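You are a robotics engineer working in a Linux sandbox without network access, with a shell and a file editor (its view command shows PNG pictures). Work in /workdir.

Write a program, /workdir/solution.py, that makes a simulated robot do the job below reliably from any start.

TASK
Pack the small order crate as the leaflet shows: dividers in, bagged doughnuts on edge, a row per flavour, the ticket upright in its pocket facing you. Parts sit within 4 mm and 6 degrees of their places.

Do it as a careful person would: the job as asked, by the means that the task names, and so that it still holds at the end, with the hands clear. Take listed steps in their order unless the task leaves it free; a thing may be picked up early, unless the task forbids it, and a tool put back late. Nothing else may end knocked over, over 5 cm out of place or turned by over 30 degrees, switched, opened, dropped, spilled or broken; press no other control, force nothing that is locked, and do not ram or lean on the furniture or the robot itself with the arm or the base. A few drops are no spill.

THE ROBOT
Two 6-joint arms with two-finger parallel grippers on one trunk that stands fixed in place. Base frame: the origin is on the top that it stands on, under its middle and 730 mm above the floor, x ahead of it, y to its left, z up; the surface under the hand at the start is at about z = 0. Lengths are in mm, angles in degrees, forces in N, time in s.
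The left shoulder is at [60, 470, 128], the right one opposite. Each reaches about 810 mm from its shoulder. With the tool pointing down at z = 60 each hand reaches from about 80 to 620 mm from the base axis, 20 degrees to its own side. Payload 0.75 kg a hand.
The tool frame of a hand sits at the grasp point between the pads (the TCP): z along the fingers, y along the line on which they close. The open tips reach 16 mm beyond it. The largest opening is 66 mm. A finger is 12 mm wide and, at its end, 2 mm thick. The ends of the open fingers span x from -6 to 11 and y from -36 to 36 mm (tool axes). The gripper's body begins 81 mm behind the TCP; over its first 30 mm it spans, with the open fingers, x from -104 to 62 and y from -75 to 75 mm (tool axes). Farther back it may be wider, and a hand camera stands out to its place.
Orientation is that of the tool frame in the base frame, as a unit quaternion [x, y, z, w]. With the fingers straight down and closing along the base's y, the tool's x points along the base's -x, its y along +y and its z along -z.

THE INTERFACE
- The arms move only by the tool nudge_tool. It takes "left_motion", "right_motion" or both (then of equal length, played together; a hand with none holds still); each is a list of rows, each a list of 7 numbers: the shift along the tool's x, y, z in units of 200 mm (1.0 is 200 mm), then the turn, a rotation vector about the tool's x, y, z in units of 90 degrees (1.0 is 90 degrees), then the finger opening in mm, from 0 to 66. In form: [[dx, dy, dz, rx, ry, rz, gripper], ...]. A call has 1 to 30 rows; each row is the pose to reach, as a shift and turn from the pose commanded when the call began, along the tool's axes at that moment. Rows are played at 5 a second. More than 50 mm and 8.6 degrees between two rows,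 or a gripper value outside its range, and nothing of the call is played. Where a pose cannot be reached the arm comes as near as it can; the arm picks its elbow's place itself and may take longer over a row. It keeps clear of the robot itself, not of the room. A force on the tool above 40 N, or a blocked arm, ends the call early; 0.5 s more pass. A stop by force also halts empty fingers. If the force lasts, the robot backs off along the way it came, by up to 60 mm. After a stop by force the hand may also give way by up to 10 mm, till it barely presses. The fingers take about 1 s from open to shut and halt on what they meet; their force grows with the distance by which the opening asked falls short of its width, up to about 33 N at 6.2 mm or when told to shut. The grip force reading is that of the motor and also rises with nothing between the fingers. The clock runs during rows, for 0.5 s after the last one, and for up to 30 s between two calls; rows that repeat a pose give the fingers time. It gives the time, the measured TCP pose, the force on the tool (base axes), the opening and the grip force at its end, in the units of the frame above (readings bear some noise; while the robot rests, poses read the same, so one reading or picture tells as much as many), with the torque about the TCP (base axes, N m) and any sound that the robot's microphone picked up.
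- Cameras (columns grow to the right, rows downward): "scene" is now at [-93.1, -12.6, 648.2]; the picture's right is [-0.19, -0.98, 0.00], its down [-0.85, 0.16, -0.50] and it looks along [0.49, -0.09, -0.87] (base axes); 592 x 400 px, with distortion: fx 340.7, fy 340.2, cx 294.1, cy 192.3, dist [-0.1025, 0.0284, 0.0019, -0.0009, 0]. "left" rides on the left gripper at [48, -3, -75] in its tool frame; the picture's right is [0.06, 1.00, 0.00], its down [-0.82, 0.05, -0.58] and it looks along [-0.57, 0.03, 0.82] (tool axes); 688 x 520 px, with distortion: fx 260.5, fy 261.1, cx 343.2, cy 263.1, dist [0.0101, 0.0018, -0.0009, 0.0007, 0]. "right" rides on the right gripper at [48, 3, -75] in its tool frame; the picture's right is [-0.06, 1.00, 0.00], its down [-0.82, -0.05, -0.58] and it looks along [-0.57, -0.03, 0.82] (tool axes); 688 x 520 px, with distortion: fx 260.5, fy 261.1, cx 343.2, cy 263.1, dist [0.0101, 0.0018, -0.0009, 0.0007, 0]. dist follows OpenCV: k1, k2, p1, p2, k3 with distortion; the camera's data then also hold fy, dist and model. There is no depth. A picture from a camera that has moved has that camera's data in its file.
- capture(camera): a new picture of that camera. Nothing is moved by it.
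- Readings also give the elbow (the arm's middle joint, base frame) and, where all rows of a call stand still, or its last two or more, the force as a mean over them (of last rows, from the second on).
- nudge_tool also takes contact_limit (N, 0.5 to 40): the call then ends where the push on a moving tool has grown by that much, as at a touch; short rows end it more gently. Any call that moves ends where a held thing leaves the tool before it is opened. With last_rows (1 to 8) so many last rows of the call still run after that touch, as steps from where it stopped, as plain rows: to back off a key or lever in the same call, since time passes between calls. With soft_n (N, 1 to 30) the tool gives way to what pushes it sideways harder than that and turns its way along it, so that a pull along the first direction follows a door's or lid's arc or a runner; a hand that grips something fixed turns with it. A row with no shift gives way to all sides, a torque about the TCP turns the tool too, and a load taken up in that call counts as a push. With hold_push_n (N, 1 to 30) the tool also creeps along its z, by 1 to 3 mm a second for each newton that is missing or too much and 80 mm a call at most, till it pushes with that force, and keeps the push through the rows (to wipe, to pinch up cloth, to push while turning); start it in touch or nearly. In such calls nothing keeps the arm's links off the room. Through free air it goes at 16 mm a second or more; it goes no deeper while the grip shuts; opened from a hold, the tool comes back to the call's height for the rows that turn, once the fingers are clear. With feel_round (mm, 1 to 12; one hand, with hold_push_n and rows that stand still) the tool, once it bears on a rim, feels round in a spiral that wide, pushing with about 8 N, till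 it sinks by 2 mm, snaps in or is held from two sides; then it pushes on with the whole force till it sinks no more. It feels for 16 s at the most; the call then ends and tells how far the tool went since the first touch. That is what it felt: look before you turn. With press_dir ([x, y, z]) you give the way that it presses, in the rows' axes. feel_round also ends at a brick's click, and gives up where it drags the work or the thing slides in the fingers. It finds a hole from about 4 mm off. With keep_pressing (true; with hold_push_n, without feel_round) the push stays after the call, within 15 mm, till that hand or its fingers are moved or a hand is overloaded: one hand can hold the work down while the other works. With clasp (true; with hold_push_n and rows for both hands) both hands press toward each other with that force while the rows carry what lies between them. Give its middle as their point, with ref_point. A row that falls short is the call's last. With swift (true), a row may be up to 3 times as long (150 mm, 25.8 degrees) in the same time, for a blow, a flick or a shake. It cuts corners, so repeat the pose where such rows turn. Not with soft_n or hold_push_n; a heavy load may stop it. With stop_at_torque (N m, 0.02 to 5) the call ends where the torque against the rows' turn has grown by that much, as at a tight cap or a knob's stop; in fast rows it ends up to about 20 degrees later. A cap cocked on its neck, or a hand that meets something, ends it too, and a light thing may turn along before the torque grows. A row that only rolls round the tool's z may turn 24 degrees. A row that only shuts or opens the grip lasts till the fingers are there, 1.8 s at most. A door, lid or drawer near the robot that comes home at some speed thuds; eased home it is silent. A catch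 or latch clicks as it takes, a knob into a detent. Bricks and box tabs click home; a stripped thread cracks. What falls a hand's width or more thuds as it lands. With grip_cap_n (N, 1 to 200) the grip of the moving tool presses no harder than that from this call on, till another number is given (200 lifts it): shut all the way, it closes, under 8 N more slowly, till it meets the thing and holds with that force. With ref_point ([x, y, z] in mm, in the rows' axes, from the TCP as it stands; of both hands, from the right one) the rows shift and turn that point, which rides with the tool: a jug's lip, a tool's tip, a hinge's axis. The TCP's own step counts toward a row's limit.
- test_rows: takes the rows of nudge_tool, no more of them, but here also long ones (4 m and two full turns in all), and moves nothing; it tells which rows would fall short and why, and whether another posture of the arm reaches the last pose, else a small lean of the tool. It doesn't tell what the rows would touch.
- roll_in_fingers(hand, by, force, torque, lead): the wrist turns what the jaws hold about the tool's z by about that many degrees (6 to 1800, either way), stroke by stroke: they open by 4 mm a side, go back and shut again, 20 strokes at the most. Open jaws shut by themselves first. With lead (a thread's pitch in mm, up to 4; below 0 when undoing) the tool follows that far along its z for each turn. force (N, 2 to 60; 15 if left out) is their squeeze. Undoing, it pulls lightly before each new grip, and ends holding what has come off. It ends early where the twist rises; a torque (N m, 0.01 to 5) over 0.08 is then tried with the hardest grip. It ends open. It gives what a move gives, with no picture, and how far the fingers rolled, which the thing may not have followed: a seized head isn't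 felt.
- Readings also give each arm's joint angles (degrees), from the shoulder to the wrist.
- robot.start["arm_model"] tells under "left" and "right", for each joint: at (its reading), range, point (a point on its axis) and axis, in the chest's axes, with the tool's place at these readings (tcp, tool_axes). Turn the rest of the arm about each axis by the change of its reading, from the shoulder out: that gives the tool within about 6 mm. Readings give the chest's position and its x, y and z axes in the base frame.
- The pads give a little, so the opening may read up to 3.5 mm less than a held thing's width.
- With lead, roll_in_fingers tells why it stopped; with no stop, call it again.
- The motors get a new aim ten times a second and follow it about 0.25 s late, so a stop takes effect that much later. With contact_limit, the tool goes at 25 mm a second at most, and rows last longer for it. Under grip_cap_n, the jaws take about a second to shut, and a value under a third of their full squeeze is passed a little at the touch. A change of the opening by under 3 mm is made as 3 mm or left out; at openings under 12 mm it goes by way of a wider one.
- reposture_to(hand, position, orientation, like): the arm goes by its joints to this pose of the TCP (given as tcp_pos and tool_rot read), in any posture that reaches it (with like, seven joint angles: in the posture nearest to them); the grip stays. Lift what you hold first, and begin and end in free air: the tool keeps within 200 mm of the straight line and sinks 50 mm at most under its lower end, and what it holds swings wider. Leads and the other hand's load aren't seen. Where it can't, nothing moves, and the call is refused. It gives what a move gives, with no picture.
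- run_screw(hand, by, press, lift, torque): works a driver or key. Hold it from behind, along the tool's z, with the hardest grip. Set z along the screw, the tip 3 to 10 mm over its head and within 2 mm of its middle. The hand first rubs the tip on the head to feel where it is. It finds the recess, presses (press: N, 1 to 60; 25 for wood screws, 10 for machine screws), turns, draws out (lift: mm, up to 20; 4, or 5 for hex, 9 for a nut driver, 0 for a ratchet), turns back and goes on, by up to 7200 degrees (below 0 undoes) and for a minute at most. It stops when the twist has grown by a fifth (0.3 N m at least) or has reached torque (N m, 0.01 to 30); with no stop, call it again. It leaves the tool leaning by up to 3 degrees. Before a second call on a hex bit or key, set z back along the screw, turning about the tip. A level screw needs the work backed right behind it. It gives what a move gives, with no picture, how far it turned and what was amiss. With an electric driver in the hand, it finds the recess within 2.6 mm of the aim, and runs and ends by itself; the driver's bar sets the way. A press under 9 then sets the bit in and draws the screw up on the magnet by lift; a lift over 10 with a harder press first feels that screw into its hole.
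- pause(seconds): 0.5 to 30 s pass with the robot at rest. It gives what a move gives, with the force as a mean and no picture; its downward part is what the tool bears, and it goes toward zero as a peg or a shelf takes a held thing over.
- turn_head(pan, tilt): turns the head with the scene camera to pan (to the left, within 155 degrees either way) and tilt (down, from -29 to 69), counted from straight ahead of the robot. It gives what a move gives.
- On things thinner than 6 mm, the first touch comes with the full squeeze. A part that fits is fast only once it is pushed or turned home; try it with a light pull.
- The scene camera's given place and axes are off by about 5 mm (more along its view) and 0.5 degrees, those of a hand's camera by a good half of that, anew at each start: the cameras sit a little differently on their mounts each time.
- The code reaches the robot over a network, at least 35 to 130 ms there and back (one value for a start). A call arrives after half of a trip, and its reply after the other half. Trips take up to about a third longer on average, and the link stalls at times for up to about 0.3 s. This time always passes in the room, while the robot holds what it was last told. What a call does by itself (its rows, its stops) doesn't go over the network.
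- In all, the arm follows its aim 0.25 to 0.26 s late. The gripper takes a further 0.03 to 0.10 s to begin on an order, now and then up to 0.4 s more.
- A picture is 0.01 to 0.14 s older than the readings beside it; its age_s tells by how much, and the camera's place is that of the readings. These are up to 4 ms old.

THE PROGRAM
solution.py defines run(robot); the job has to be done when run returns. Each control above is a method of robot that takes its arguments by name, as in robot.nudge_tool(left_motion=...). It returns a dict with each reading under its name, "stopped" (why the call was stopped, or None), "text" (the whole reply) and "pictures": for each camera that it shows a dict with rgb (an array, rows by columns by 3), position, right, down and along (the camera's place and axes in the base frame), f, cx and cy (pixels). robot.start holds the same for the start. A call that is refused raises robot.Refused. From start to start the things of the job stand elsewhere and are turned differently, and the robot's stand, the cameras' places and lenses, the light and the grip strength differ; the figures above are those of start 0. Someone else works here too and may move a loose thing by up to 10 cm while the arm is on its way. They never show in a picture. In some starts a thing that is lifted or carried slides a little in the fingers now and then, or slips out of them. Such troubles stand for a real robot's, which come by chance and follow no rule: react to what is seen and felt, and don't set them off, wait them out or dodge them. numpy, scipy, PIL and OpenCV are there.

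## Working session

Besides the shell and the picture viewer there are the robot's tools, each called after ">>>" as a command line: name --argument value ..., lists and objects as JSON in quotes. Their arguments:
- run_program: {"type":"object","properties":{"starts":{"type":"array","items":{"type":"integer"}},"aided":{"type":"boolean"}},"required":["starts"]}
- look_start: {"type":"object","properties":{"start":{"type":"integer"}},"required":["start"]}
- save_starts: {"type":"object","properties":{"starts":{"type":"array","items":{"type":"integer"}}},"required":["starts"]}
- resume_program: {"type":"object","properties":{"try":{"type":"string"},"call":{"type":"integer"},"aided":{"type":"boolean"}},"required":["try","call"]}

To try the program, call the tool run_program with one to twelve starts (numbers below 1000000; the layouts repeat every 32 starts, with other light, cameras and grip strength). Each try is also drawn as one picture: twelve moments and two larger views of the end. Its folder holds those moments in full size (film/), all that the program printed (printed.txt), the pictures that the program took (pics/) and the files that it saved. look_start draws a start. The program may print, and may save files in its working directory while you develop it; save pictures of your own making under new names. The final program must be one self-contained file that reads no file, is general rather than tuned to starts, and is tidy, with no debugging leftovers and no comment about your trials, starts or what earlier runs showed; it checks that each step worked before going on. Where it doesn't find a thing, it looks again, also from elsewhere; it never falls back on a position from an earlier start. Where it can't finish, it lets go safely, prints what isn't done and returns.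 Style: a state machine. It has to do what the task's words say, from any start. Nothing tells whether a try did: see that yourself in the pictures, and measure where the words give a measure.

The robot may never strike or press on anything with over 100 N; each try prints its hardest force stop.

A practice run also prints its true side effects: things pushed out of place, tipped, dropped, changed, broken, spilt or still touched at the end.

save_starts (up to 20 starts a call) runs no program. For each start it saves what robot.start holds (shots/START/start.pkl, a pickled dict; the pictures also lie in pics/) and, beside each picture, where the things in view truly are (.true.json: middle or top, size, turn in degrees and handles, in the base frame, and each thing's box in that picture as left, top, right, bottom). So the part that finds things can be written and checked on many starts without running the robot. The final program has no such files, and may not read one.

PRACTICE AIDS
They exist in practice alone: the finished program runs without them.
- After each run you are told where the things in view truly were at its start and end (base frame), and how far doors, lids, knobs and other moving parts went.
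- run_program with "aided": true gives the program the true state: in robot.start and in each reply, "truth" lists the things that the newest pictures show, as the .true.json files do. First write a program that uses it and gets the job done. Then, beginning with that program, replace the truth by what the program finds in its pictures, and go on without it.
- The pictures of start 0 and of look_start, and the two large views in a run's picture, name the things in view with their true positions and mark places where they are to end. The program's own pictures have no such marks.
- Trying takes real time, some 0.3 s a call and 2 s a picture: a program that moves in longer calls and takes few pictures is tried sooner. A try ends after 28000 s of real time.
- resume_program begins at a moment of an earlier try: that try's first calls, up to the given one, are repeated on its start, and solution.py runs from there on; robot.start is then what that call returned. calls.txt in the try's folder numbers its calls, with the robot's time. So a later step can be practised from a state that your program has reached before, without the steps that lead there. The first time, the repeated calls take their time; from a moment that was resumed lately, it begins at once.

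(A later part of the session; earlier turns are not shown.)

```bash
cd /workdir && wc -l parts/p*.py && cat parts/p8*.py
```

```text
   102 parts/p1_geometry.py
   109 parts/p2_kinematics.py
   249 parts/p3_vision.py
   163 parts/p4_shapes.py
   220 parts/p5_search.py
   481 parts/p6_plan.py
   181 parts/p7_arm.py
   652 parts/p8_job.py
  2157 total
# ---------------------------------------------------------------------------- the job

TUCKED = np.array([-10.0, 90, 0, 100])
HEAD_TURNS = (((0, 60), (42, 58), (-42, 58)), ((15, 50), (70, 62), (-70, 62), (-15, 68)))
DITHER = ((0, 0), (0, 1.2), (0, -1.2), (1.2, 0), (-1.2, 0), (0, 2.4), (0, -2.4))
PATIENCE = 14       # troubles in a row before the job is given up
FAINT = 0.12        # a held part that shows less well is not where it is thought to be
MOST_PLANS = 100
MOST_SEATINGS = 3   # of one place
CARD_PLAY = {"divider": (6, 0.7, 0.4), "ticket": (2, 2, 0.4)}    # in fingers that have just shut


class Job:
    """The states of the job. Each is a method that returns the name of the next."""

    def __init__(self, robot):
        self.robot = robot
        self.balances = {camera: Balance() for camera in ("scene", *SIDES)}
        first = {side: View(side, robot.start["pictures"][side], self.balances[side]) for side in SIDES}
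        self.calibration = Calibration({side: inv(reading_of(robot.start, side)) @ first[side].stated for side in SIDES})
        self.arms = {side: Arm(robot, side, self.calibration) for side in SIDES}
        self.views, self.clutter, self.calibrated = [], None, False
        self.crate = Part(KINDS["crate"], None)
        self.parts, self.trays, self.holders = [], [], {}
        self.suspects, self.cleared, self.lost_at = [], [], None
        self.packed, self.askew, self.seatings, self.failures = [], set(), Counter(), []
        self.plan, self.grip, self.held_shape, self.seat = NO_PLAN, None, None, None
        self.plans = self.troubles = self.misses = 0

    # ------------------------------------------------------------------ what is known

    @property
    def arm(self):
        return self.arms[self.plan.side]

    @property
    def load(self):
        return NO_LOAD if self.grip is None else load_of(self.plan.part.kind, self.grip)

    def things(self, without=None):
        """The kind and the pose of the crate and of each part, loose or packed."""
        loose = [(part.kind, part.pose) for part in [self.crate] + self.parts if part is not without and part.pose is not None]
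        return loose + [(place.kind, self.crate.pose @ place.pose) for place in self.packed]

    def doughnuts(self):
        return [pose for kind, pose in self.things() if kind.name in FLAVOURS]

    def bodies(self, without=None):
        pieces = [(piece, pose) for kind, pose in self.things(without) for piece in kind.pieces]
        return pieces + [(TRAY, tray) for tray in self.trays] + list(self.holders.values())

    def planner(self, without=None):
        if without is None and self.grip is not None:
            without = self.plan.part
        return Planner(self.calibration, Room(self.clutter, self.bodies(without)), self.failures)

    def open_places(self):
        """The empty places of the first step of the leaflet that has any."""
        steps = ([place for place in step if place not in self.packed] for step in STEPS)
        return next((places for places in steps if places), [])

    def wanted(self, name):
        return sum(place.kind.name == name for place in PLACES if place not in self.packed)

    def lacking(self, name):
        """How many more parts of a kind are wanted than are known."""
        return self.wanted(name) - sum(part.kind.name == name for part in self.parts)

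    def missing(self):
        return [name for name in FLAVOURS if self.lacking(name) > 0]

    def holding(self):
        kind = self.plan.part.kind
        return kind.width / 2 - 0.7 < self.arm.width < kind.width + (6 if self.plan.hold.square else 25)

    def may_retry(self):
        """Whether to try the place again with the same grip; each miss pushes a doughnut up in the fingers."""
        return self.misses < (3 if self.plan.part.kind.name in FLAVOURS else len(DITHER))

    def distrust_hold(self, cost):
        self.failures.append((self.plan.side, self.plan.part.pose @ self.plan.hold.tool, cost))

    def lose_track(self, pose):
        """Forgets the doughnut of the plan, which is to be sought about this pose."""
        self.parts.remove(self.plan.part)
        self.lost_at = pose[:3, 3]
        self.suspects, self.cleared = [self.lost_at], []

    # ------------------------------------------------------------------ seeing

    def look(self, camera):
        view = View(camera, self.robot.capture(camera=camera)["pictures"][camera], self.balances[camera])
        if self.grip is not None and camera == self.plan.side and self.plan.part.kind.name in FLAVOURS:
            bag = view.pixels(apply(inv(self.grip @ self.calibration.mount(camera)), 1.15 * BUN))
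            view.maps["hand"] = np.maximum(view["robot"], filled(view.rgb.shape[:2], bag))
        return self.calibration.correct(view)

    def see_fingers(self, view, opening):
        """Learns from the fingers how the camera sits on the hand."""
        expected = self.calibration.expect(lambda: inv(self.calibration.mount(view.camera)), spread(0.1, 0.1, 0.1, 0.02, 0.02, 0.02))
        found = fit(view, finger_shape(opening), *expected[:2])
        note(self, "fingers", view, found)
        if found.share > 0.4:
            self.calibration.learn(expected, found)

    def see_crate(self, view, least, rounds=3):
        """Learns from the crate; gives its pose as this view has it, or None if it does not show."""
        def model():
            return inv(self.calibration.camera(view)) @ self.calibration.crate()

        lever = carry(inv(model()))
        expected = self.calibration.expect(model, lever @ Calibration.UNMODELLED @ lever.T)
        dividers = [place.pose for place in STEPS[0] if place in self.packed and place is not self.plan.place]
        found = fit(view, divided(crate_shape, dividers), *expected[:2], divided(crate_outline, dividers), rounds)
        note(self, "crate", view, found, expected[0])
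        if found.share < least:
            return None
        self.calibration.learn(expected, found)
        self.crate.pose = self.calibration.crate()
        return self.calibration.correct(view).pose @ found.pose

    def follow_crate(self, view, least=0.38):
        """The pose of the crate, which may have been nudged, in a view of a hand."""
        for sigma, sigma_yaw, rounds, share in ((1.5, 0.6, 3, 0.55), (8, 4, 9, least)):
            self.calibration.loosen_crate(sigma, sigma_yaw)
            crate = self.see_crate(view, share, rounds)
            if crate is not None:
                return crate
        raise Trouble("the crate is not where it was")

    def follow_part(self, part, sigma, sigma_yaw):
        """Corrects, with the working hand's camera, the pose of a loose part."""
        view = self.look(self.plan.side)
        if part is self.crate:
            self.follow_crate(view, 0.33)
            return
        if part.fallen:
            hide_behind(view, self.bodies(part), part.pose[:3, 3])
        found = recognise(view, part.look, part.pose, on_table(sigma, sigma_yaw, along=4 if part.kind.name == "divider" else 1), 3)
        note(self, "part", view, found, part.pose)
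        if found.score < (0.15 if part.fallen else 0.22):
            raise Trouble(f"the {part.kind.name} is not where it was")
        part.pose = found.pose

    def follow_grip(self, view, play=(4, 6, 7)):
        """Corrects how the part sits in the fingers, given its `play` along, down and round; tells how well it shows."""
        kind, mount = self.plan.part.kind, self.calibration.mount(view.camera)
        if not self.holding():
            raise Trouble(f"the {kind.name} has left the fingers")
        guess, pinch = inv(self.grip @ mount), self.grip @ frame(PINCH)

        def fitted(swung, along, down, swing):
            doubt = carry(pinch) @ spread(along, 0.2, down, 0.3, swing, 0.3) @ carry(pinch).T
            found = fit(view, self.held_shape, guess @ pinch @ turn(1, swung) @ inv(pinch), doubt, rounds=3)
            return found._replace(score=found.score - (swung / swing) ** 2 / 2)

        still = fitted(0, 0.7, 0.7, 0.4)
        slid = max((fitted(swung, *play) for swung in ((0,) if still.share > 0.2 else (0, -20, 20))), key=lambda f: f.score)
        moved_by = norm(apply(inv(guess) @ slid.pose, kind.body) - kind.body, axis=1).mean()
        found = slid if slid.score > still.score + 5 and moved_by > 1.7 + kind.width / 40 else still
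        note(self, "held", view, found, guess, still, slid)
        if found.share > 0.2:
            self.grip = inv(mount @ found.pose)
        return found.share

    def has_entered(self, depth):
        """Whether both ends of the held part are so far inside their place; one may have caught on the rim and swung."""
        place, kind = self.plan.place, self.plan.part.kind
        shows = self.follow_grip(self.look(self.plan.side)) > FAINT
        feet = apply(place.pose @ inv(self.seat) @ self.arm.tool @ inv(self.grip), kind.body[kind.body[:, 2] < 0])
        note(self, "feet", None, feet[::2, 2] - place.mouth)
        return shows and feet[:, 2].max() < place.mouth - depth

    def verify(self, views, places, slack):
        """Counts a part as loose again if it does not sit in its place, going by the view that shows it best."""
        crates = [self.follow_crate(view) for view in views]
        for place in places:
            seats = [crate @ place.pose for crate in crates]
            fits = [recognise(view, place.kind.packed_look, seat, on_table(3, 4), 3) for view, seat in zip(views, seats)]
            best = np.argmax([found.score for found in fits])
            miss = inv(seats[best]) @ fits[best].pose
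            if len(views) > 1:
                miss = misfit([(view, inv(view.pose) @ seat) for view, seat in zip(views, seats)], place.kind, miss)
                note(self, "misfit", None, change_of(miss))
            note(self, "check", views[best], fits[best], seats[best], place)
            if fits[best].score < 0.08:
                self.packed.remove(place)
                self.lost_at = seats[best][:3, 3]
                raise Trouble(f"{place.name} is not in its place")
            if not off_seat(place.kind, change_of(miss), slack):
                self.askew.discard(place)
            elif self.seatings[place] < MOST_SEATINGS:
                self.packed.remove(place)
                self.parts.append(Part(place.kind, seats[best] @ miss, in_crate=True))
            else:
                self.askew.add(place)

    def look_around(self, thoroughly):
        """Takes new views of the table: with the head, and if need be with the hands too."""
        self.views = []
        for pan, tilt in HEAD_TURNS[0] + HEAD_TURNS[1] * thoroughly:
            self.robot.turn_head(pan=pan, tilt=tilt)
            self.views.append(self.look("scene"))
        if self.clutter is None:
            self.clutter = clutter_of(self.views, [])
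        for side, waist, roll in product(SIDES * thoroughly, (0, 45, 90), (0, 160)):
            joints = np.r_[waist * -np.sign(SHOULDERS[side][1]), TUCKED, roll]
            if self.grip is None and self.planner().strain(side, joints) < 3:
                self.go(side, joints)
                self.views.append(self.look(side))

    def spot_crate(self):
        """Finds the crate anew in the views."""
        before = self.crate.pose
        for view in self.views:
            pose = find_crate(view)
            if pose is not None:
                flipped = before is not None and abs(wrap(yaw_of(pose) - yaw_of(before))) > 90
                self.calibration.set_crate(pose @ turn(2, 180 * flipped), 12, 1.5)
                if self.see_crate(view, 0.25) is not None:
                    return
        raise Trouble("the crate is not in sight")

    def spot(self, count, apart, avoid, finder, *arguments):
        """The poses, `apart` from each other and from those to `avoid`, of what a finder finds in the views.

        The head's views come first; those of the hands only make up the count.
        """
        poses = []
        for from_head in (True, False):
            if from_head or len(poses) < count:
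                fits = [found for view in self.views if (view.camera == "scene") == from_head for found in finder(view, *arguments)]
                poses += [found.pose for found in distinct(fits, apart) if all(gap(found.pose, other) > apart for other in poses + avoid)]
        return poses

    def spot_doughnuts(self, before, packed):
        """Finds the doughnuts that stand where they stood `before`; one that seems new is only suspected."""
        new = []
        for flavour in FLAVOURS:
            for pose in self.spot(self.wanted(flavour), 35, packed, find_doughnuts, flavour):
                same = [old for old in before if old.kind.name == flavour and gap(old.pose, pose) < 18]
                if same or not before or flavour == "blueberry":
                    raised = any(covers(TRAY, tray, pose) for tray in self.trays)
                    self.parts += same[:1] or [Part(KINDS[flavour], upright(pose, 36 + TRAY[0, 2] * raised))]
                else:
                    new.append((flavour, pose[:3, 3]))
        self.parts += [old for old in before if old.fallen and old not in self.parts]
        self.suspect([(200 * (flavour not in self.missing()), spot) for flavour, spot in new])

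    def suspect(self, leads):
        """Picks the spots to examine, from pairs of a doubt (mm) and a spot, and from whatever looks like a bun."""
        for view in self.views:
            mark_strays(view, self.doughnuts())
            leads += [(200 if view.camera == "scene" else 400, spot) for spot in blobs(view, "stray", 35, 400, 9000)
                      if self.clutter[tuple(cells_of(spot))] < 140]
        if self.lost_at is not None:
            leads = [(doubt + norm((spot - self.lost_at)[:2]), spot) for doubt, spot in [*leads, (370, self.lost_at)]]
        ranks = [Fit(frame(spot), None, -doubt - 600 * sum(norm((spot - other)[:2]) < 45 for other in self.cleared), 0) for doubt, spot in leads]
        self.suspects = [rank.pose[:3, 3] for rank in distinct(ranks, 45)[:5]]

    def map_table(self):
        """Finds the loose things in the views, and how high the rest may be."""
        self.views = [self.calibration.correct(view) for view in self.views]
        before, self.parts = self.parts, [part for part in self.parts if part.in_crate and part.kind.name not in FLAVOURS]
        packed = [self.crate.pose @ place.pose for place in self.packed]
        self.trays = self.spot(0, 160, [], find_trays, self.crate.pose)
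        self.spot_doughnuts(before, packed)
        count = self.lacking("divider")
        for pose in self.spot(1, 100, [self.crate.pose], find_dividers, count)[:1] if count else []:
            self.parts += [Part(KINDS["divider"], pose @ shift(y=offset)) for offset in divider_offsets(count)]
< truncated lines 281-361 >
...      view = self.view_crate(side, tilt, roll)
                    self.see_fingers(view, self.arms[side].width)
                    self.views.append(view)
                    crate = self.see_crate(view, 0.55, 9)
                    if crate is not None:
                        sightings += 1
                        pocket += sum(sign * shown(view, "blue", crate, (0, sign * 101, 71), (30, 1.5, 1)) for sign in (1, -1))
            if sightings < 2:
                raise Trouble(f"the {side} camera does not make out the crate")
        note(self, "pocket", None, pocket)
        self.calibration.state[Calibration.CRATE][2] += 180 * (pocket < 0)
        self.crate.pose, self.calibrated = self.calibration.crate(), True
        self.map_table()
        return "choose"

    def choose(self):
        places = self.open_places()
        self.plans += 1
        if not places:
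            return "inspect"
        if self.plans > MOST_PLANS:
            return "give_up"
        if self.grip is not None:
            return self.choose_for_held(places)
        if self.suspects and self.missing():
            return "examine"
        if not self.packed and abs(wrap(yaw_of(self.crate.pose) - POCKET_FAR)) > 15:
            tickets = [part for part in self.parts if part.kind.name == "ticket"]
            plan = self.planner(self.crate).turning(self.crate, tickets)
        else:
            plan = self.choose_part(places)
        note(self, "plan", None, plan)
        if plan.cost > HOPELESS + 3 * self.troubles:
            raise Trouble("no arm can make the next move")
        self.plan, self.misses = plan, 0
        return "approach"

    def choose_part(self, places):
        """What lies loose in the crate comes first, then a fallen doughnut unless it is hard to get at."""
        kind, crate = places[0].kind, self.crate.pose
        parts = [part for part in self.parts if part.kind is kind or part.fallen and self.wanted(part.kind.name)]
        if not parts:
            raise Trouble(f"no {kind.name} is in sight")
        inside = [part for part in parts if part.in_crate or covers(self.crate.kind.body, crate, part.pose)]
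        parts = inside[:1] or parts
        places = [place for place in places if all(gap(part.pose, crate @ place.pose) > 45 for part in inside[1:])] or places
        plan = cheapest(self.planner(part).righting(part, next(place for place in PLACES if place.kind is part.kind), crate)
                        for part in parts if part.fallen)
        standing_parts = [part for part in parts if not part.fallen]
        if plan.cost > 4 * RELAY_COST and standing_parts:
            move = self.planner(*inside[:1]).next_move(standing_parts, places, crate)
            if move.cost > 6 * RELAY_COST and kind.name in FLAVOURS:
                move = cheapest([move, *(self.planner(part).freeing(part) for part in standing_parts)])
            return move if move.cost < max(plan.cost, HOPELESS) else plan
        return plan

    def choose_for_held(self, places):
        """Packs what is in the hand if it can; else it goes on to its stop, or back to where it stood."""
        planner, held = self.planner(), self.plan._replace(cost=0, hold=self.plan.hold._replace(tool=self.grip))
        plan = cheapest(planner.packing([held], place, self.crate.pose) for place in places if place.kind is held.part.kind)
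        if plan.cost < HOPELESS and held.hold.square and self.may_retry():
            self.plan = plan._replace(hold=self.plan.hold)
            return "align"
        if self.plan.place:
            self.distrust_hold(4)
            self.plan = self.plan._replace(goal=held.part.pose, place=None)
        return "set_down"

    def examine(self):
        """Looks closely, from three sides, where a missing doughnut is suspected."""
        near = np.r_[self.suspects.pop(0)[:2], 50]
        self.cleared.append(near)
        side = min(SIDES, key=lambda side: abs(norm((near - SHOULDERS[side])[:2]) - 340))
        self.arms[side].opening = 66
        views = [self.view_of(side, near, 170, tilt, lean, (0, 30, -30)[self.troubles % 3]) for tilt, lean in ((25, 15), (0, -15), (-25, 15))]
        fits = {flavour: find_fallen(views, flavour, near, self.doughnuts()) for flavour in self.missing()}
        flavour = max(fits, key=lambda name: fits[name].score)
        note(self, "examine", None, (views, flavour, near, self.doughnuts(), fits[flavour]))
        if fits[flavour].score > 0.2:
            self.parts.append(Part(KINDS[flavour], settled(fits[flavour].pose)))
        return "choose"

    def approach(self):
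        """Looks at the part from above; plans anew if it is not as it was thought to be."""
        part, hold = self.plan.part, self.plan.hold
        before = part.pose
        self.arm.opening = part.kind.opening
        high = self.calibration.joints(self.plan.side, self.above(part.pose @ hold.tool @ shift(z=-50), rise_of(part.kind, part.pose) - 40))
        if self.planner().cut_off(self.plan.side, high):
            self.distrust_hold(HOPELESS)
            return "choose"
        self.go(self.plan.side, high)
        self.follow_part(part, 7, 10)
        if gap(before, part.pose) > 15 or norm(between(before, part.pose)[3:]) > 12:
            return "choose"
        tools = [shift(z=height) @ part.pose @ hold.tool for height in (50, 25, -2)]
        if not all(within_limits(self.calibration.joints(self.plan.side, tool)) for tool in tools) or not self.arm.allows(tools):
            self.distrust_hold(HOPELESS)
            return "choose"
        return hold.state

    def grasp(self):
        part, hold, arm = self.plan.part, self.plan.hold, self.arm
        tips = apply(part.pose @ hold.tool, [(PINCH[0], side * (part.kind.opening / 2 + 6), -4) for side in (-1, 1)])
        up = unit(Z - part.pose[2, 1] * part.pose[:3, 1])
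        if self.planner(part).room.clearance(np.c_[tips, (6, 6)]) < 6:
            arm.opening = min(part.kind.opening, part.kind.width + 8)
        arm.glide(frame(25 * up) @ part.pose @ hold.tool @ shift(z=-25), 12)
        self.follow_part(part, 2, 3)
        arm.settle(frame((30 + 10 * (part is self.crate)) * up) @ part.pose @ hold.tool)
        if not arm.lower(part.pose @ hold.tool, 3):
            raise Trouble(f"the fingers landed on the {part.kind.name}")
        arm.rest()
        arm.grip(0, part.kind.force)
        note(self, "grasp", None, arm.width)
        if not self.holding():
            raise Trouble(f"the fingers missed the {part.kind.name}")
        self.grip = hold.tool @ moved(between(part.pose @ hold.tool, arm.tool) * ([1, 0, 1, 0, 1, 0] if hold.square else 1))
        self.held_shape = part.kind.held_shape
        if part.kind.name in FLAVOURS and hold.square:
            view = self.look(arm.side)
            note(self, "reference", view, None, inv(self.grip @ self.calibration.mount(arm.side)))
            self.held_shape = tailored(view, self.held_shape, inv(self.grip @ self.calibration.mount(arm.side)))
        elif part.kind.name in CARD_PLAY and self.follow_grip(self.look(arm.side), CARD_PLAY[part.kind.name]) < 0.3:
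            self.grip = None
            raise Trouble(f"the {part.kind.name} does not sit in the fingers as it should")
        self.withdraw(rise_of(part.kind, part.pose))
        return "align" if self.plan.place else "set_down"

    def scoop(self):
        """Tips a flat doughnut up: one finger presses on its far half and goes on, till the other has it from below."""
        part, hold, arm = self.plan.part, self.plan.hold, self.arm
        arm.opening = OPENINGS[hold.state]
        arm.glide(shift(z=35) @ part.pose @ hold.tool, 12)
        self.follow_part(part, 2, 3)
        self.distrust_hold(1)
        start = part.pose @ hold.tool
        arm.settle(start)
        arm.stroke(stroke_of(part, hold), 4, 4)
        note(self, "stroke", None, change_of(inv(start) @ arm.tool))
        lifted = shift(z=25) @ arm.tool
        for _ in range(2):
            with suppress(Stopped):    # the doughnut may turn in the fingers, which feels like losing it
                arm.grip(0, 6)
                note(self, "scoop", None, arm.width)
                arm.glide(lifted, 3, free=False)
        if self.holding():
            self.grip = scooped(hold, arm.width)
        else:
            arm.grip(66)
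            self.lose_track(part.pose)
        self.withdraw(rise_of(part.kind, part.pose) - 25)
        return "choose" if self.grip is None else "set_down"

    def drag(self):
        """Slides a doughnut along with the fingertips."""
        part, hold, arm = self.plan.part, self.plan.hold, self.arm
        arm.opening = OPENINGS[hold.state]
        arm.glide(shift(z=35) @ part.pose @ hold.tool, 12)
        self.distrust_hold(2)
        arm.settle(part.pose @ hold.tool)
        arm.stroke((self.plan.goal - part.pose)[:3, 3], 5)
        arm.rest()
        self.withdraw(rise_of(part.kind, part.pose))
        self.lose_track(self.plan.goal)
        return "choose"

    def set_down(self):
        part, goal, arm = self.plan.part, self.plan.goal, self.arm
        self.go_to(arm.side, self.above(goal @ self.grip, rise_of(part.kind, goal)))
        if not self.holding():
            raise Trouble(f"the {part.kind.name} has left the fingers")
        if self.plan.hold.state == "scoop":
            self.grip = scooped(self.plan.hold, arm.width)
        elif part is not self.crate and self.plan.hold.square:
            self.follow_grip(self.look(arm.side))
        note(self, "carried", None, None)
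        arm.glide(shift(z=25) @ goal @ self.grip, 10)
        arm.lower(shift(z=-1) @ goal @ self.grip, 4)
        arm.rest()
        righted, part.pose = part.fallen, levelled(arm.tool @ inv(self.grip), goal)
        arm.grip(66 if righted else part.kind.opening)
        self.grip = None
        self.withdraw(rise_of(part.kind, goal), unit(Z - righted * arm.tool[:3, 2]))
        if righted:
            self.lose_track(part.pose)
        if part is self.crate:
            self.calibration.set_crate(part.pose, 5, 3)
            self.follow_crate(self.view_crate(arm.side))
        return "choose"

    def align(self):
        """Brings the part over its place, and sees how the two lie to each other."""
        place, arm, kind = self.plan.place, self.arm, self.plan.part.kind
        seat = min((place.pose @ side for side in kind.turns), key=lambda pose: abs(between(self.plan.goal, self.crate.pose @ pose)[5]))
        aside, over = (shift(z=rise_of(kind, seat)) @ self.crate.pose @ step @ seat @ self.grip for step in (place.aside, SAME))
        self.go_to(arm.side, aside if self.planner().strain_at(arm.side, aside, self.load) < 5 else over)
        view = self.look(arm.side)
        self.seat = self.follow_crate(view) @ seat
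        if self.follow_grip(view) < FAINT and self.misses:
            self.misses = len(DITHER)
            return "choose"
        if not arm.allows([self.seat @ shift(z=height) @ self.grip for height in (50, 25, -2)]):
            self.distrust_hold(HOPELESS)
            self.misses = len(DITHER)
            return "choose"
        return "insert"

    def insert(self):
        place, arm, kind = self.plan.place, self.arm, self.plan.part.kind
        depth = place.mouth - place.pose[2, 3] - kind.body[:, 2].min()
        seat = self.seat @ shift(*DITHER[self.misses])

        def tool(height):
            return seat @ shift(z=height) @ self.grip

        for _ in range(3):
            arm.settle(tool(depth + 7))
            miss = change_of(inv(seat @ shift(z=depth + 7)) @ arm.tool @ inv(self.grip))
            if abs(miss[1]) < 0.7 and abs(miss[0]) < 1.5:
                break
        note(self, "hover", None, miss)
        entered = arm.lower(tool(depth - 12), 5) and self.has_entered(6)
        note(self, "entered", None, entered)
        seated = entered and (arm.lower(tool(0), 1.5) or arm.tool[2, 3] - tool(0)[2, 3] < 4)
        note(self, "seated", None, seated)
        arm.rest()
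        if not self.holding():
            raise Trouble(f"the {kind.name} has left the fingers")
        if not seated:
            arm.glide(tool(depth + 20), 5, free=False)
            self.misses += 1
            return "align" if self.may_retry() else "choose"
        arm.grip(max(kind.width + 6, 14))
        self.parts.remove(self.plan.part)
        self.packed.append(place)
        self.seatings[place] += 1
        self.grip = None
        self.withdraw(75)
        return "check"

    def check(self):
        self.verify([self.look(self.plan.side)], [self.plan.place], 3.0)
        self.troubles = 0
        return "choose"

    def inspect(self):
        """Looks the whole crate over once more."""
        side = self.nearest_first()[0]
        self.arms[side].opening = 66
        self.verify([self.view_crate(side, tilt, roll) for tilt, roll in ((10, 35), (-10, -35))], PLACES, 3.4)
        return "choose" if self.open_places() else "finish"

    def recover(self):
        """Frees the working hand from whatever it is among."""
        if self.plan.side:
            arm = self.arm
            arm.rest()
            arm.pause(6)    # a light grip is slow to shut on nothing
            dropped = self.grip is not None and not self.holding()
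            if self.grip is None:
                self.distrust_hold(4)
            if dropped:
                self.grip = None
            if self.grip is None and self.plan.part in self.parts and self.plan.part.kind.name in FLAVOURS:
                self.lose_track(arm.tool if dropped else self.plan.part.pose)
            if self.grip is None and arm.opening == 0:
                arm.grip(self.plan.part.kind.opening)
            if arm.tool[2, 3] < 150:
                self.withdraw(max(170 - arm.tool[2, 3], 40))
            if self.grip is None:
                self.plan = NO_PLAN
        return "survey" if self.troubles <= PATIENCE else "give_up"

    def give_up(self):
        """Puts back what is in the hand."""
        if self.grip is not None:
            if self.plan.place:
                self.plan = self.plan._replace(goal=self.plan.part.pose, place=None)
            self.set_down()
        return "finish"

    def finish(self):
        if self.clutter is not None:
            self.go(SIDES[0], HOME)
        return "report"

    def report(self):
        missing = [place.name for place in PLACES if place not in self.packed or place in self.askew]
        print(f"Not done: {', '.join(missing)}." if missing else "The crate is packed.")


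def run(robot):
    job, state = Job(robot), "start"
    while state:
        try:
            state = getattr(job, state)()
        except (Trouble, robot.Refused) as trouble:
            note(job, "TROUBLE", None, f"{state}: {trouble}")
            print(f"Trouble in the state {state}: {trouble}.")
            job.troubles += 1
            state = "recover" if job.troubles <= PATIENCE + 3 else "report"
```

```bash
cd /workdir && cat parts/p7*.py
```

```text
# ---------------------------------------------------------------------------- moving an arm

class Trouble(Exception):
    """A step did not go as it should."""


class Stopped(Trouble):
    """A move ended early."""


class Arm:
    """Moves one arm through joint angles, with commands that lead by what the soft joints lag."""
    ROW = np.array([200.0, 200, 200, 90, 90, 90])

    def __init__(self, robot, side, calibration):
        self.robot, self.side, self.calibration = robot, side, calibration
        self.reply, self.command, self.guessing = robot.start, None, False
        self.opening = float(np.clip(self.width, 0, 66))
        self.goal = self.joints
        self.heading = np.zeros(6, int)
        self.farthest = self.goal
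        self.trim = np.zeros((3, 6))

    @property
    def joints(self):
        return joints_at(self.side, reading_of(self.reply, self.side))

    @property
    def tool(self):
        return self.calibration.tool(self.side, self.joints)

    @property
    def width(self):
        return self.reply[f"{self.side}_grip_width"]

    @property
    def posture(self):
        """The joint angles from which the next move starts."""
        return self.joints if self.command is None else self.goal

    def lag(self, joints, heading):
        """How far the joints come to rest from their command, by the way in which they last moved."""
        shoulder, *others = links(self.side, joints)
        radii = [(link[:2, 3] - shoulder[:2, 3]) @ (shoulder[1, 1], -shoulder[0, 1]) for link in others]
        lever = np.dot(radii, (0.5, 0.6, 0.4)) / 500
        up = np.array([-0.17, -0.8 + 0.95 * lever, -0.05, -0.22, -0.2, -0.27]) + self.trim[1]
        down = np.array([0.22, 0.65 + 1.6 * lever, 0.85, 0.22, 0.35, 0.27]) + self.trim[-1]
        return (up + down) / 2 + heading * (up - down) / 2

    def take_command(self):
        """Makes the commanded pose known, which it is not at first or after a stop; close to the robot it is guessed."""
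        self.goal = self.farthest = self.joints
        self.heading[:] = 0
        self.command = tool_at(self.side, self.goal - self.lag(self.goal, 0))
        try:
            self.reply = self.robot.reposture_to(hand=self.side, position=self.command[:3, 3].tolist(),
                                                 orientation=Rotation.from_matrix(self.command[:3, :3]).as_quat().tolist(),
                                                 like=list(self.reply[f"{self.side}_joint angles"]))
            self.guessing = False
        except self.robot.Refused:
            self.command, self.guessing = tool_at(self.side, self.goal), True

    def rows(self, poses):
        return [[*(between(self.command, pose) / self.ROW).tolist(), self.opening] for pose in poses]

    def send(self, poses, **options):
        """Plays commanded poses, in as many rows and calls as they need."""
        steps = []
        for start, end in zip([self.command] + poses, poses):
            change = between(start, end)
            count = int(max(norm(change[:3]) / 48, norm(change[3:]) / 8.3)) + 1
            steps += [start @ moved(change * (k + 1) / count) for k in range(count)]
        for first in range(0, len(steps), 30):
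            batch = steps[first:first + 30]
            rows, self.command = self.rows(batch), None
            self.play(rows, **options)
            self.command = batch[-1]

    def play(self, rows, **options):
        self.reply = self.robot.nudge_tool(**{f"{self.side}_motion": rows}, **options)
        reasons = [f"{key}: {value}" for key, value in self.reply.items() if value and (key == "stopped" or "reach" in key or "short" in key)]
        if reasons:
            raise Stopped(f"the {self.side} arm was stopped ({'; '.join(reasons)})")

    def lead(self, path):
        """The commanded poses for these joint angles, and how far each joint runs one way at their end."""
        if self.command is None:
            self.take_command()
        poses, runs = [], np.zeros(6)
        for joints in np.clip(path, JOINT_LOW, JOINT_HIGH):
            onward = (joints - self.farthest) * self.heading > 0
            turning = ~onward & (abs(joints - self.farthest) > 0.06)
            self.heading = np.where(turning, np.sign(joints - self.farthest), self.heading).astype(int)
            self.farthest = np.where(onward | turning, joints, self.farthest)
            runs = np.where(turning, 0, runs) + abs(joints - self.goal)
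            self.goal = joints
            poses.append(tool_at(self.side, joints - self.lag(joints, self.heading * (runs > 0.06))))
        return poses, runs

    def follow(self, path, free=True, **options):
        """Goes through these joint angles; in `free` air the miss at the end corrects the lag."""
        poses, runs = self.lead(path)
        self.send(poses, **options)
        if free:
            self.trim[self.heading, np.arange(6)] += 0.3 * np.clip(self.joints - self.goal, -0.5, 0.5) * (runs > 0.5)

    def travel(self, postures, pace=1.0):
        """Goes through postures with a soft start and end."""
        if self.command is None or self.guessing:
            self.take_command()
        postures = np.array([self.goal, *postures])
        lengths = np.r_[0, np.cumsum([np.linalg.norm((b - a) / [3.5, 4, 5, 8, 6, 7]) + 1e-6 for a, b in zip(postures, postures[1:])])]
        count = int(lengths[-1] / pace) + 5
        speeds = np.minimum(1, np.minimum(np.arange(1, count + 1) / 3, (np.arange(count, 0, -1) / 4) ** 2))
        marks = np.cumsum(speeds) / speeds.sum() * lengths[-1]
        self.follow(np.array([np.interp(marks, lengths, angles) for angles in postures.T]).T)

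    def glide(self, tool, pace=6.0, **options):
        """Goes in a straight line, `pace` mm to the row."""
        if self.command is None:
            self.take_command()
        start = self.calibration.tool(self.side, self.goal)
        change = between(start, tool)
        count = int(max(norm(change[:3]), 4 * norm(change[3:])) / pace) + 1
        shares = np.r_[np.arange(1, count), count - 0.35, count] / count
        self.follow([self.calibration.joints(self.side, start @ moved(change * share)) for share in shares], **options)

    def settle(self, tool, rise=14.0):
        """Comes down onto a pose with every joint moving as it will in going on down."""
        goal = self.calibration.joints(self.side, tool)
        down = goal - self.calibration.joints(self.side, shift(z=rise) @ tool)
        way = np.where(down < -0.05, -1, 1) * np.maximum(abs(down), 0.7)
        self.travel([goal - way], 0.5)
        self.follow([goal - way * share for share in (0.75, 0.5, 0.25, 0.08, 0)])

    def lower(self, tool, slack):
        """Goes down to a pose, pressing lightly if need be; tells whether it came within `slack` of it."""
        for press in (1, 5, 9):
            with suppress(Stopped):
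                self.glide(shift(z=-press) @ tool, 4, free=False, contact_limit=12)
            if self.tool[2, 3] - tool[2, 3] < slack:
                return True
        return False

    def stroke(self, way, push, narrowing=0):
        """Presses down on what is under the fingers and goes this way along the table; half way, the fingers narrow."""
        start, still = self.calibration.tool(self.side, self.goal), self.rows([self.command] * 8)
        shares = np.r_[np.zeros(6), np.linspace(0, 0.5, 9), np.linspace(0.5, 1, 9), np.ones(6)]
        poses = self.lead([self.calibration.joints(self.side, frame(way * share) @ start) for share in shares])[0]
        rows = self.rows(poses[:15])
        self.opening -= narrowing
        rows, down, self.command = rows + self.rows(poses[15:]), -self.command[2, :3], None
        with suppress(Stopped):
            for batch in (still, rows):
                self.play(batch, hold_push_n=push, press_dir=down.tolist(), grip_cap_n=6)

    def allows(self, tools):
        """Whether the robot itself would go through these poses."""
        commands = [tool_at(self.side, joints - self.lag(joints, 0)) for joints in (self.calibration.joints(self.side, tool) for tool in tools)]
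        reply = self.robot.test_rows(**{f"{self.side}_motion": self.rows(commands)})
        return not any("short" in key for key in reply)

    def rest(self):
        """Stops pushing on whatever the hand touches."""
        if self.command is None:
            self.take_command()
        self.goal = self.farthest = self.joints
        self.heading[:] = 0
        self.follow([self.goal], free=False)

    def pause(self, seconds):
        self.reply = self.robot.pause(seconds=seconds)

    def grip(self, opening, force=200):
        if self.command is None:
            self.take_command()
        self.opening = float(opening)
        self.send([self.command] * 2, grip_cap_n=force)
        return self.width
```

```bash
cd /workdir && sed -n 278,365p parts/p8_job.py
```

```text
        self.clutter = np.where(self.clutter > TALLEST, self.clutter, np.minimum(clutter, self.clutter)) if before else clutter
        note(self, "map", None, None)

    # ------------------------------------------------------------------ moving

    def go(self, side, joints):
        """Moves an arm through the open, once the other is out of its way."""
        for arm, end in [(other, HOME) for other in self.arms.values() if other.side != side] + [(self.arms[side], joints)]:
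            if abs(arm.posture - end).max() > 0.5:
                arm.travel(self.planner().route(arm.side, arm.posture, end, self.load if arm.side == self.plan.side else NO_LOAD))

    def go_to(self, side, tool):
        self.go(side, self.calibration.joints(side, tool))

    def above(self, tool, rise):
        high = self.planner().above(self.plan.side, tool, rise, self.load)[1]
        if high is None:
            raise Trouble("the place is out of reach")
        return high

    def withdraw(self, rise, way=Z):
        """Goes straight out from between things, then on to the height for carrying."""
        start = frame(35 * way) @ self.calibration.tool(self.plan.side, self.arm.posture)
        self.arm.glide(start, 5, free=False)
        high = self.planner().above(self.plan.side, start, rise - 35 * way[2], self.load)[1]
        self.arm.glide(shift(z=rise - 35 * way[2]) @ start if high is None else high, 12)

    def view_of(self, side, middle, distance, tilt, lean, roll):
        """Takes a view of a point with a hand that is, as far as it can be, tilted across its arm and leant along it.

        Close to the arm's foot the hand is turned round, to look back at the point from farther out.
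        """
        way = middle - SHOULDERS[side]
        base = frame(middle) @ turn(2, np.arctan2(way[1], way[0]) / RAD)
        turns = [(0, turn(2, roll) @ shift(x=25)), *((4, turn(2, angle) @ shift(x=100)) for angle in (-150, -100, 100, 150))]
        poses = [(cost + ((leant - lean) / 30) ** 2 + 3 * (1 - share), base @ turn(0, tilt * share) @ turn(1, -leant) @ DOWN @ turned @ shift(z=-distance))
                 for cost, turned in turns for leant in range(-20, 65, 5) for share in (1, 0.5, 0)]
        self.go(side, self.planner().easiest(side, poses))
        return self.look(side)

    def view_crate(self, side, tilt=0, roll=0):
        return self.view_of(side, apply(self.crate.pose, 40 * Z), 190, tilt, 0, roll)

    def nearest_first(self):
        return sorted(SIDES, key=lambda side: gap(frame(SHOULDERS[side]), self.crate.pose))

    # ------------------------------------------------------------------ the states

    def start(self):
        for arm in self.arms.values():
            arm.travel([np.r_[arm.goal[0], TUCKED, arm.goal[5]], HOME])
        return "survey"

    def survey(self):
        if self.clutter is not None:
            self.go(SIDES[0], HOME)
        self.look_around(thoroughly=self.troubles > 2)
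        self.spot_crate()
        if not self.calibrated:
            self.clutter = clutter_of(self.views, self.bodies())
            return "calibrate"
        if self.grip is None:
            self.map_table()
        return "choose"

    def calibrate(self):
        """Each hand looks at its fingers and, from three sides, at the crate."""
        pocket = 0
        for side in self.nearest_first():
            sightings = 0
            for tilt, roll, opening in ((0, 0, 66), (14, 50, 41), (-14, -50, 54), (10, -25, 66), (-10, 25, 48)):
                if sightings < 3:
                    self.arms[side].opening = opening
                    view = self.view_crate(side, tilt, roll)
                    self.see_fingers(view, self.arms[side].width)
                    self.views.append(view)
                    crate = self.see_crate(view, 0.55, 9)
                    if crate is not None:
                        sightings += 1
                        pocket += sum(sign * shown(view, "blue", crate, (0, sign * 101, 71), (30, 1.5, 1)) for sign in (1, -1))
            if sightings < 2:
                raise Trouble(f"the {side} camera does not make out the crate")
        note(self, "pocket", None, pocket)
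        self.calibration.state[Calibration.CRATE][2] += 180 * (pocket < 0)
        self.crate.pose, self.calibrated = self.calibration.crate(), True
        self.map_table()
        return "choose"
```

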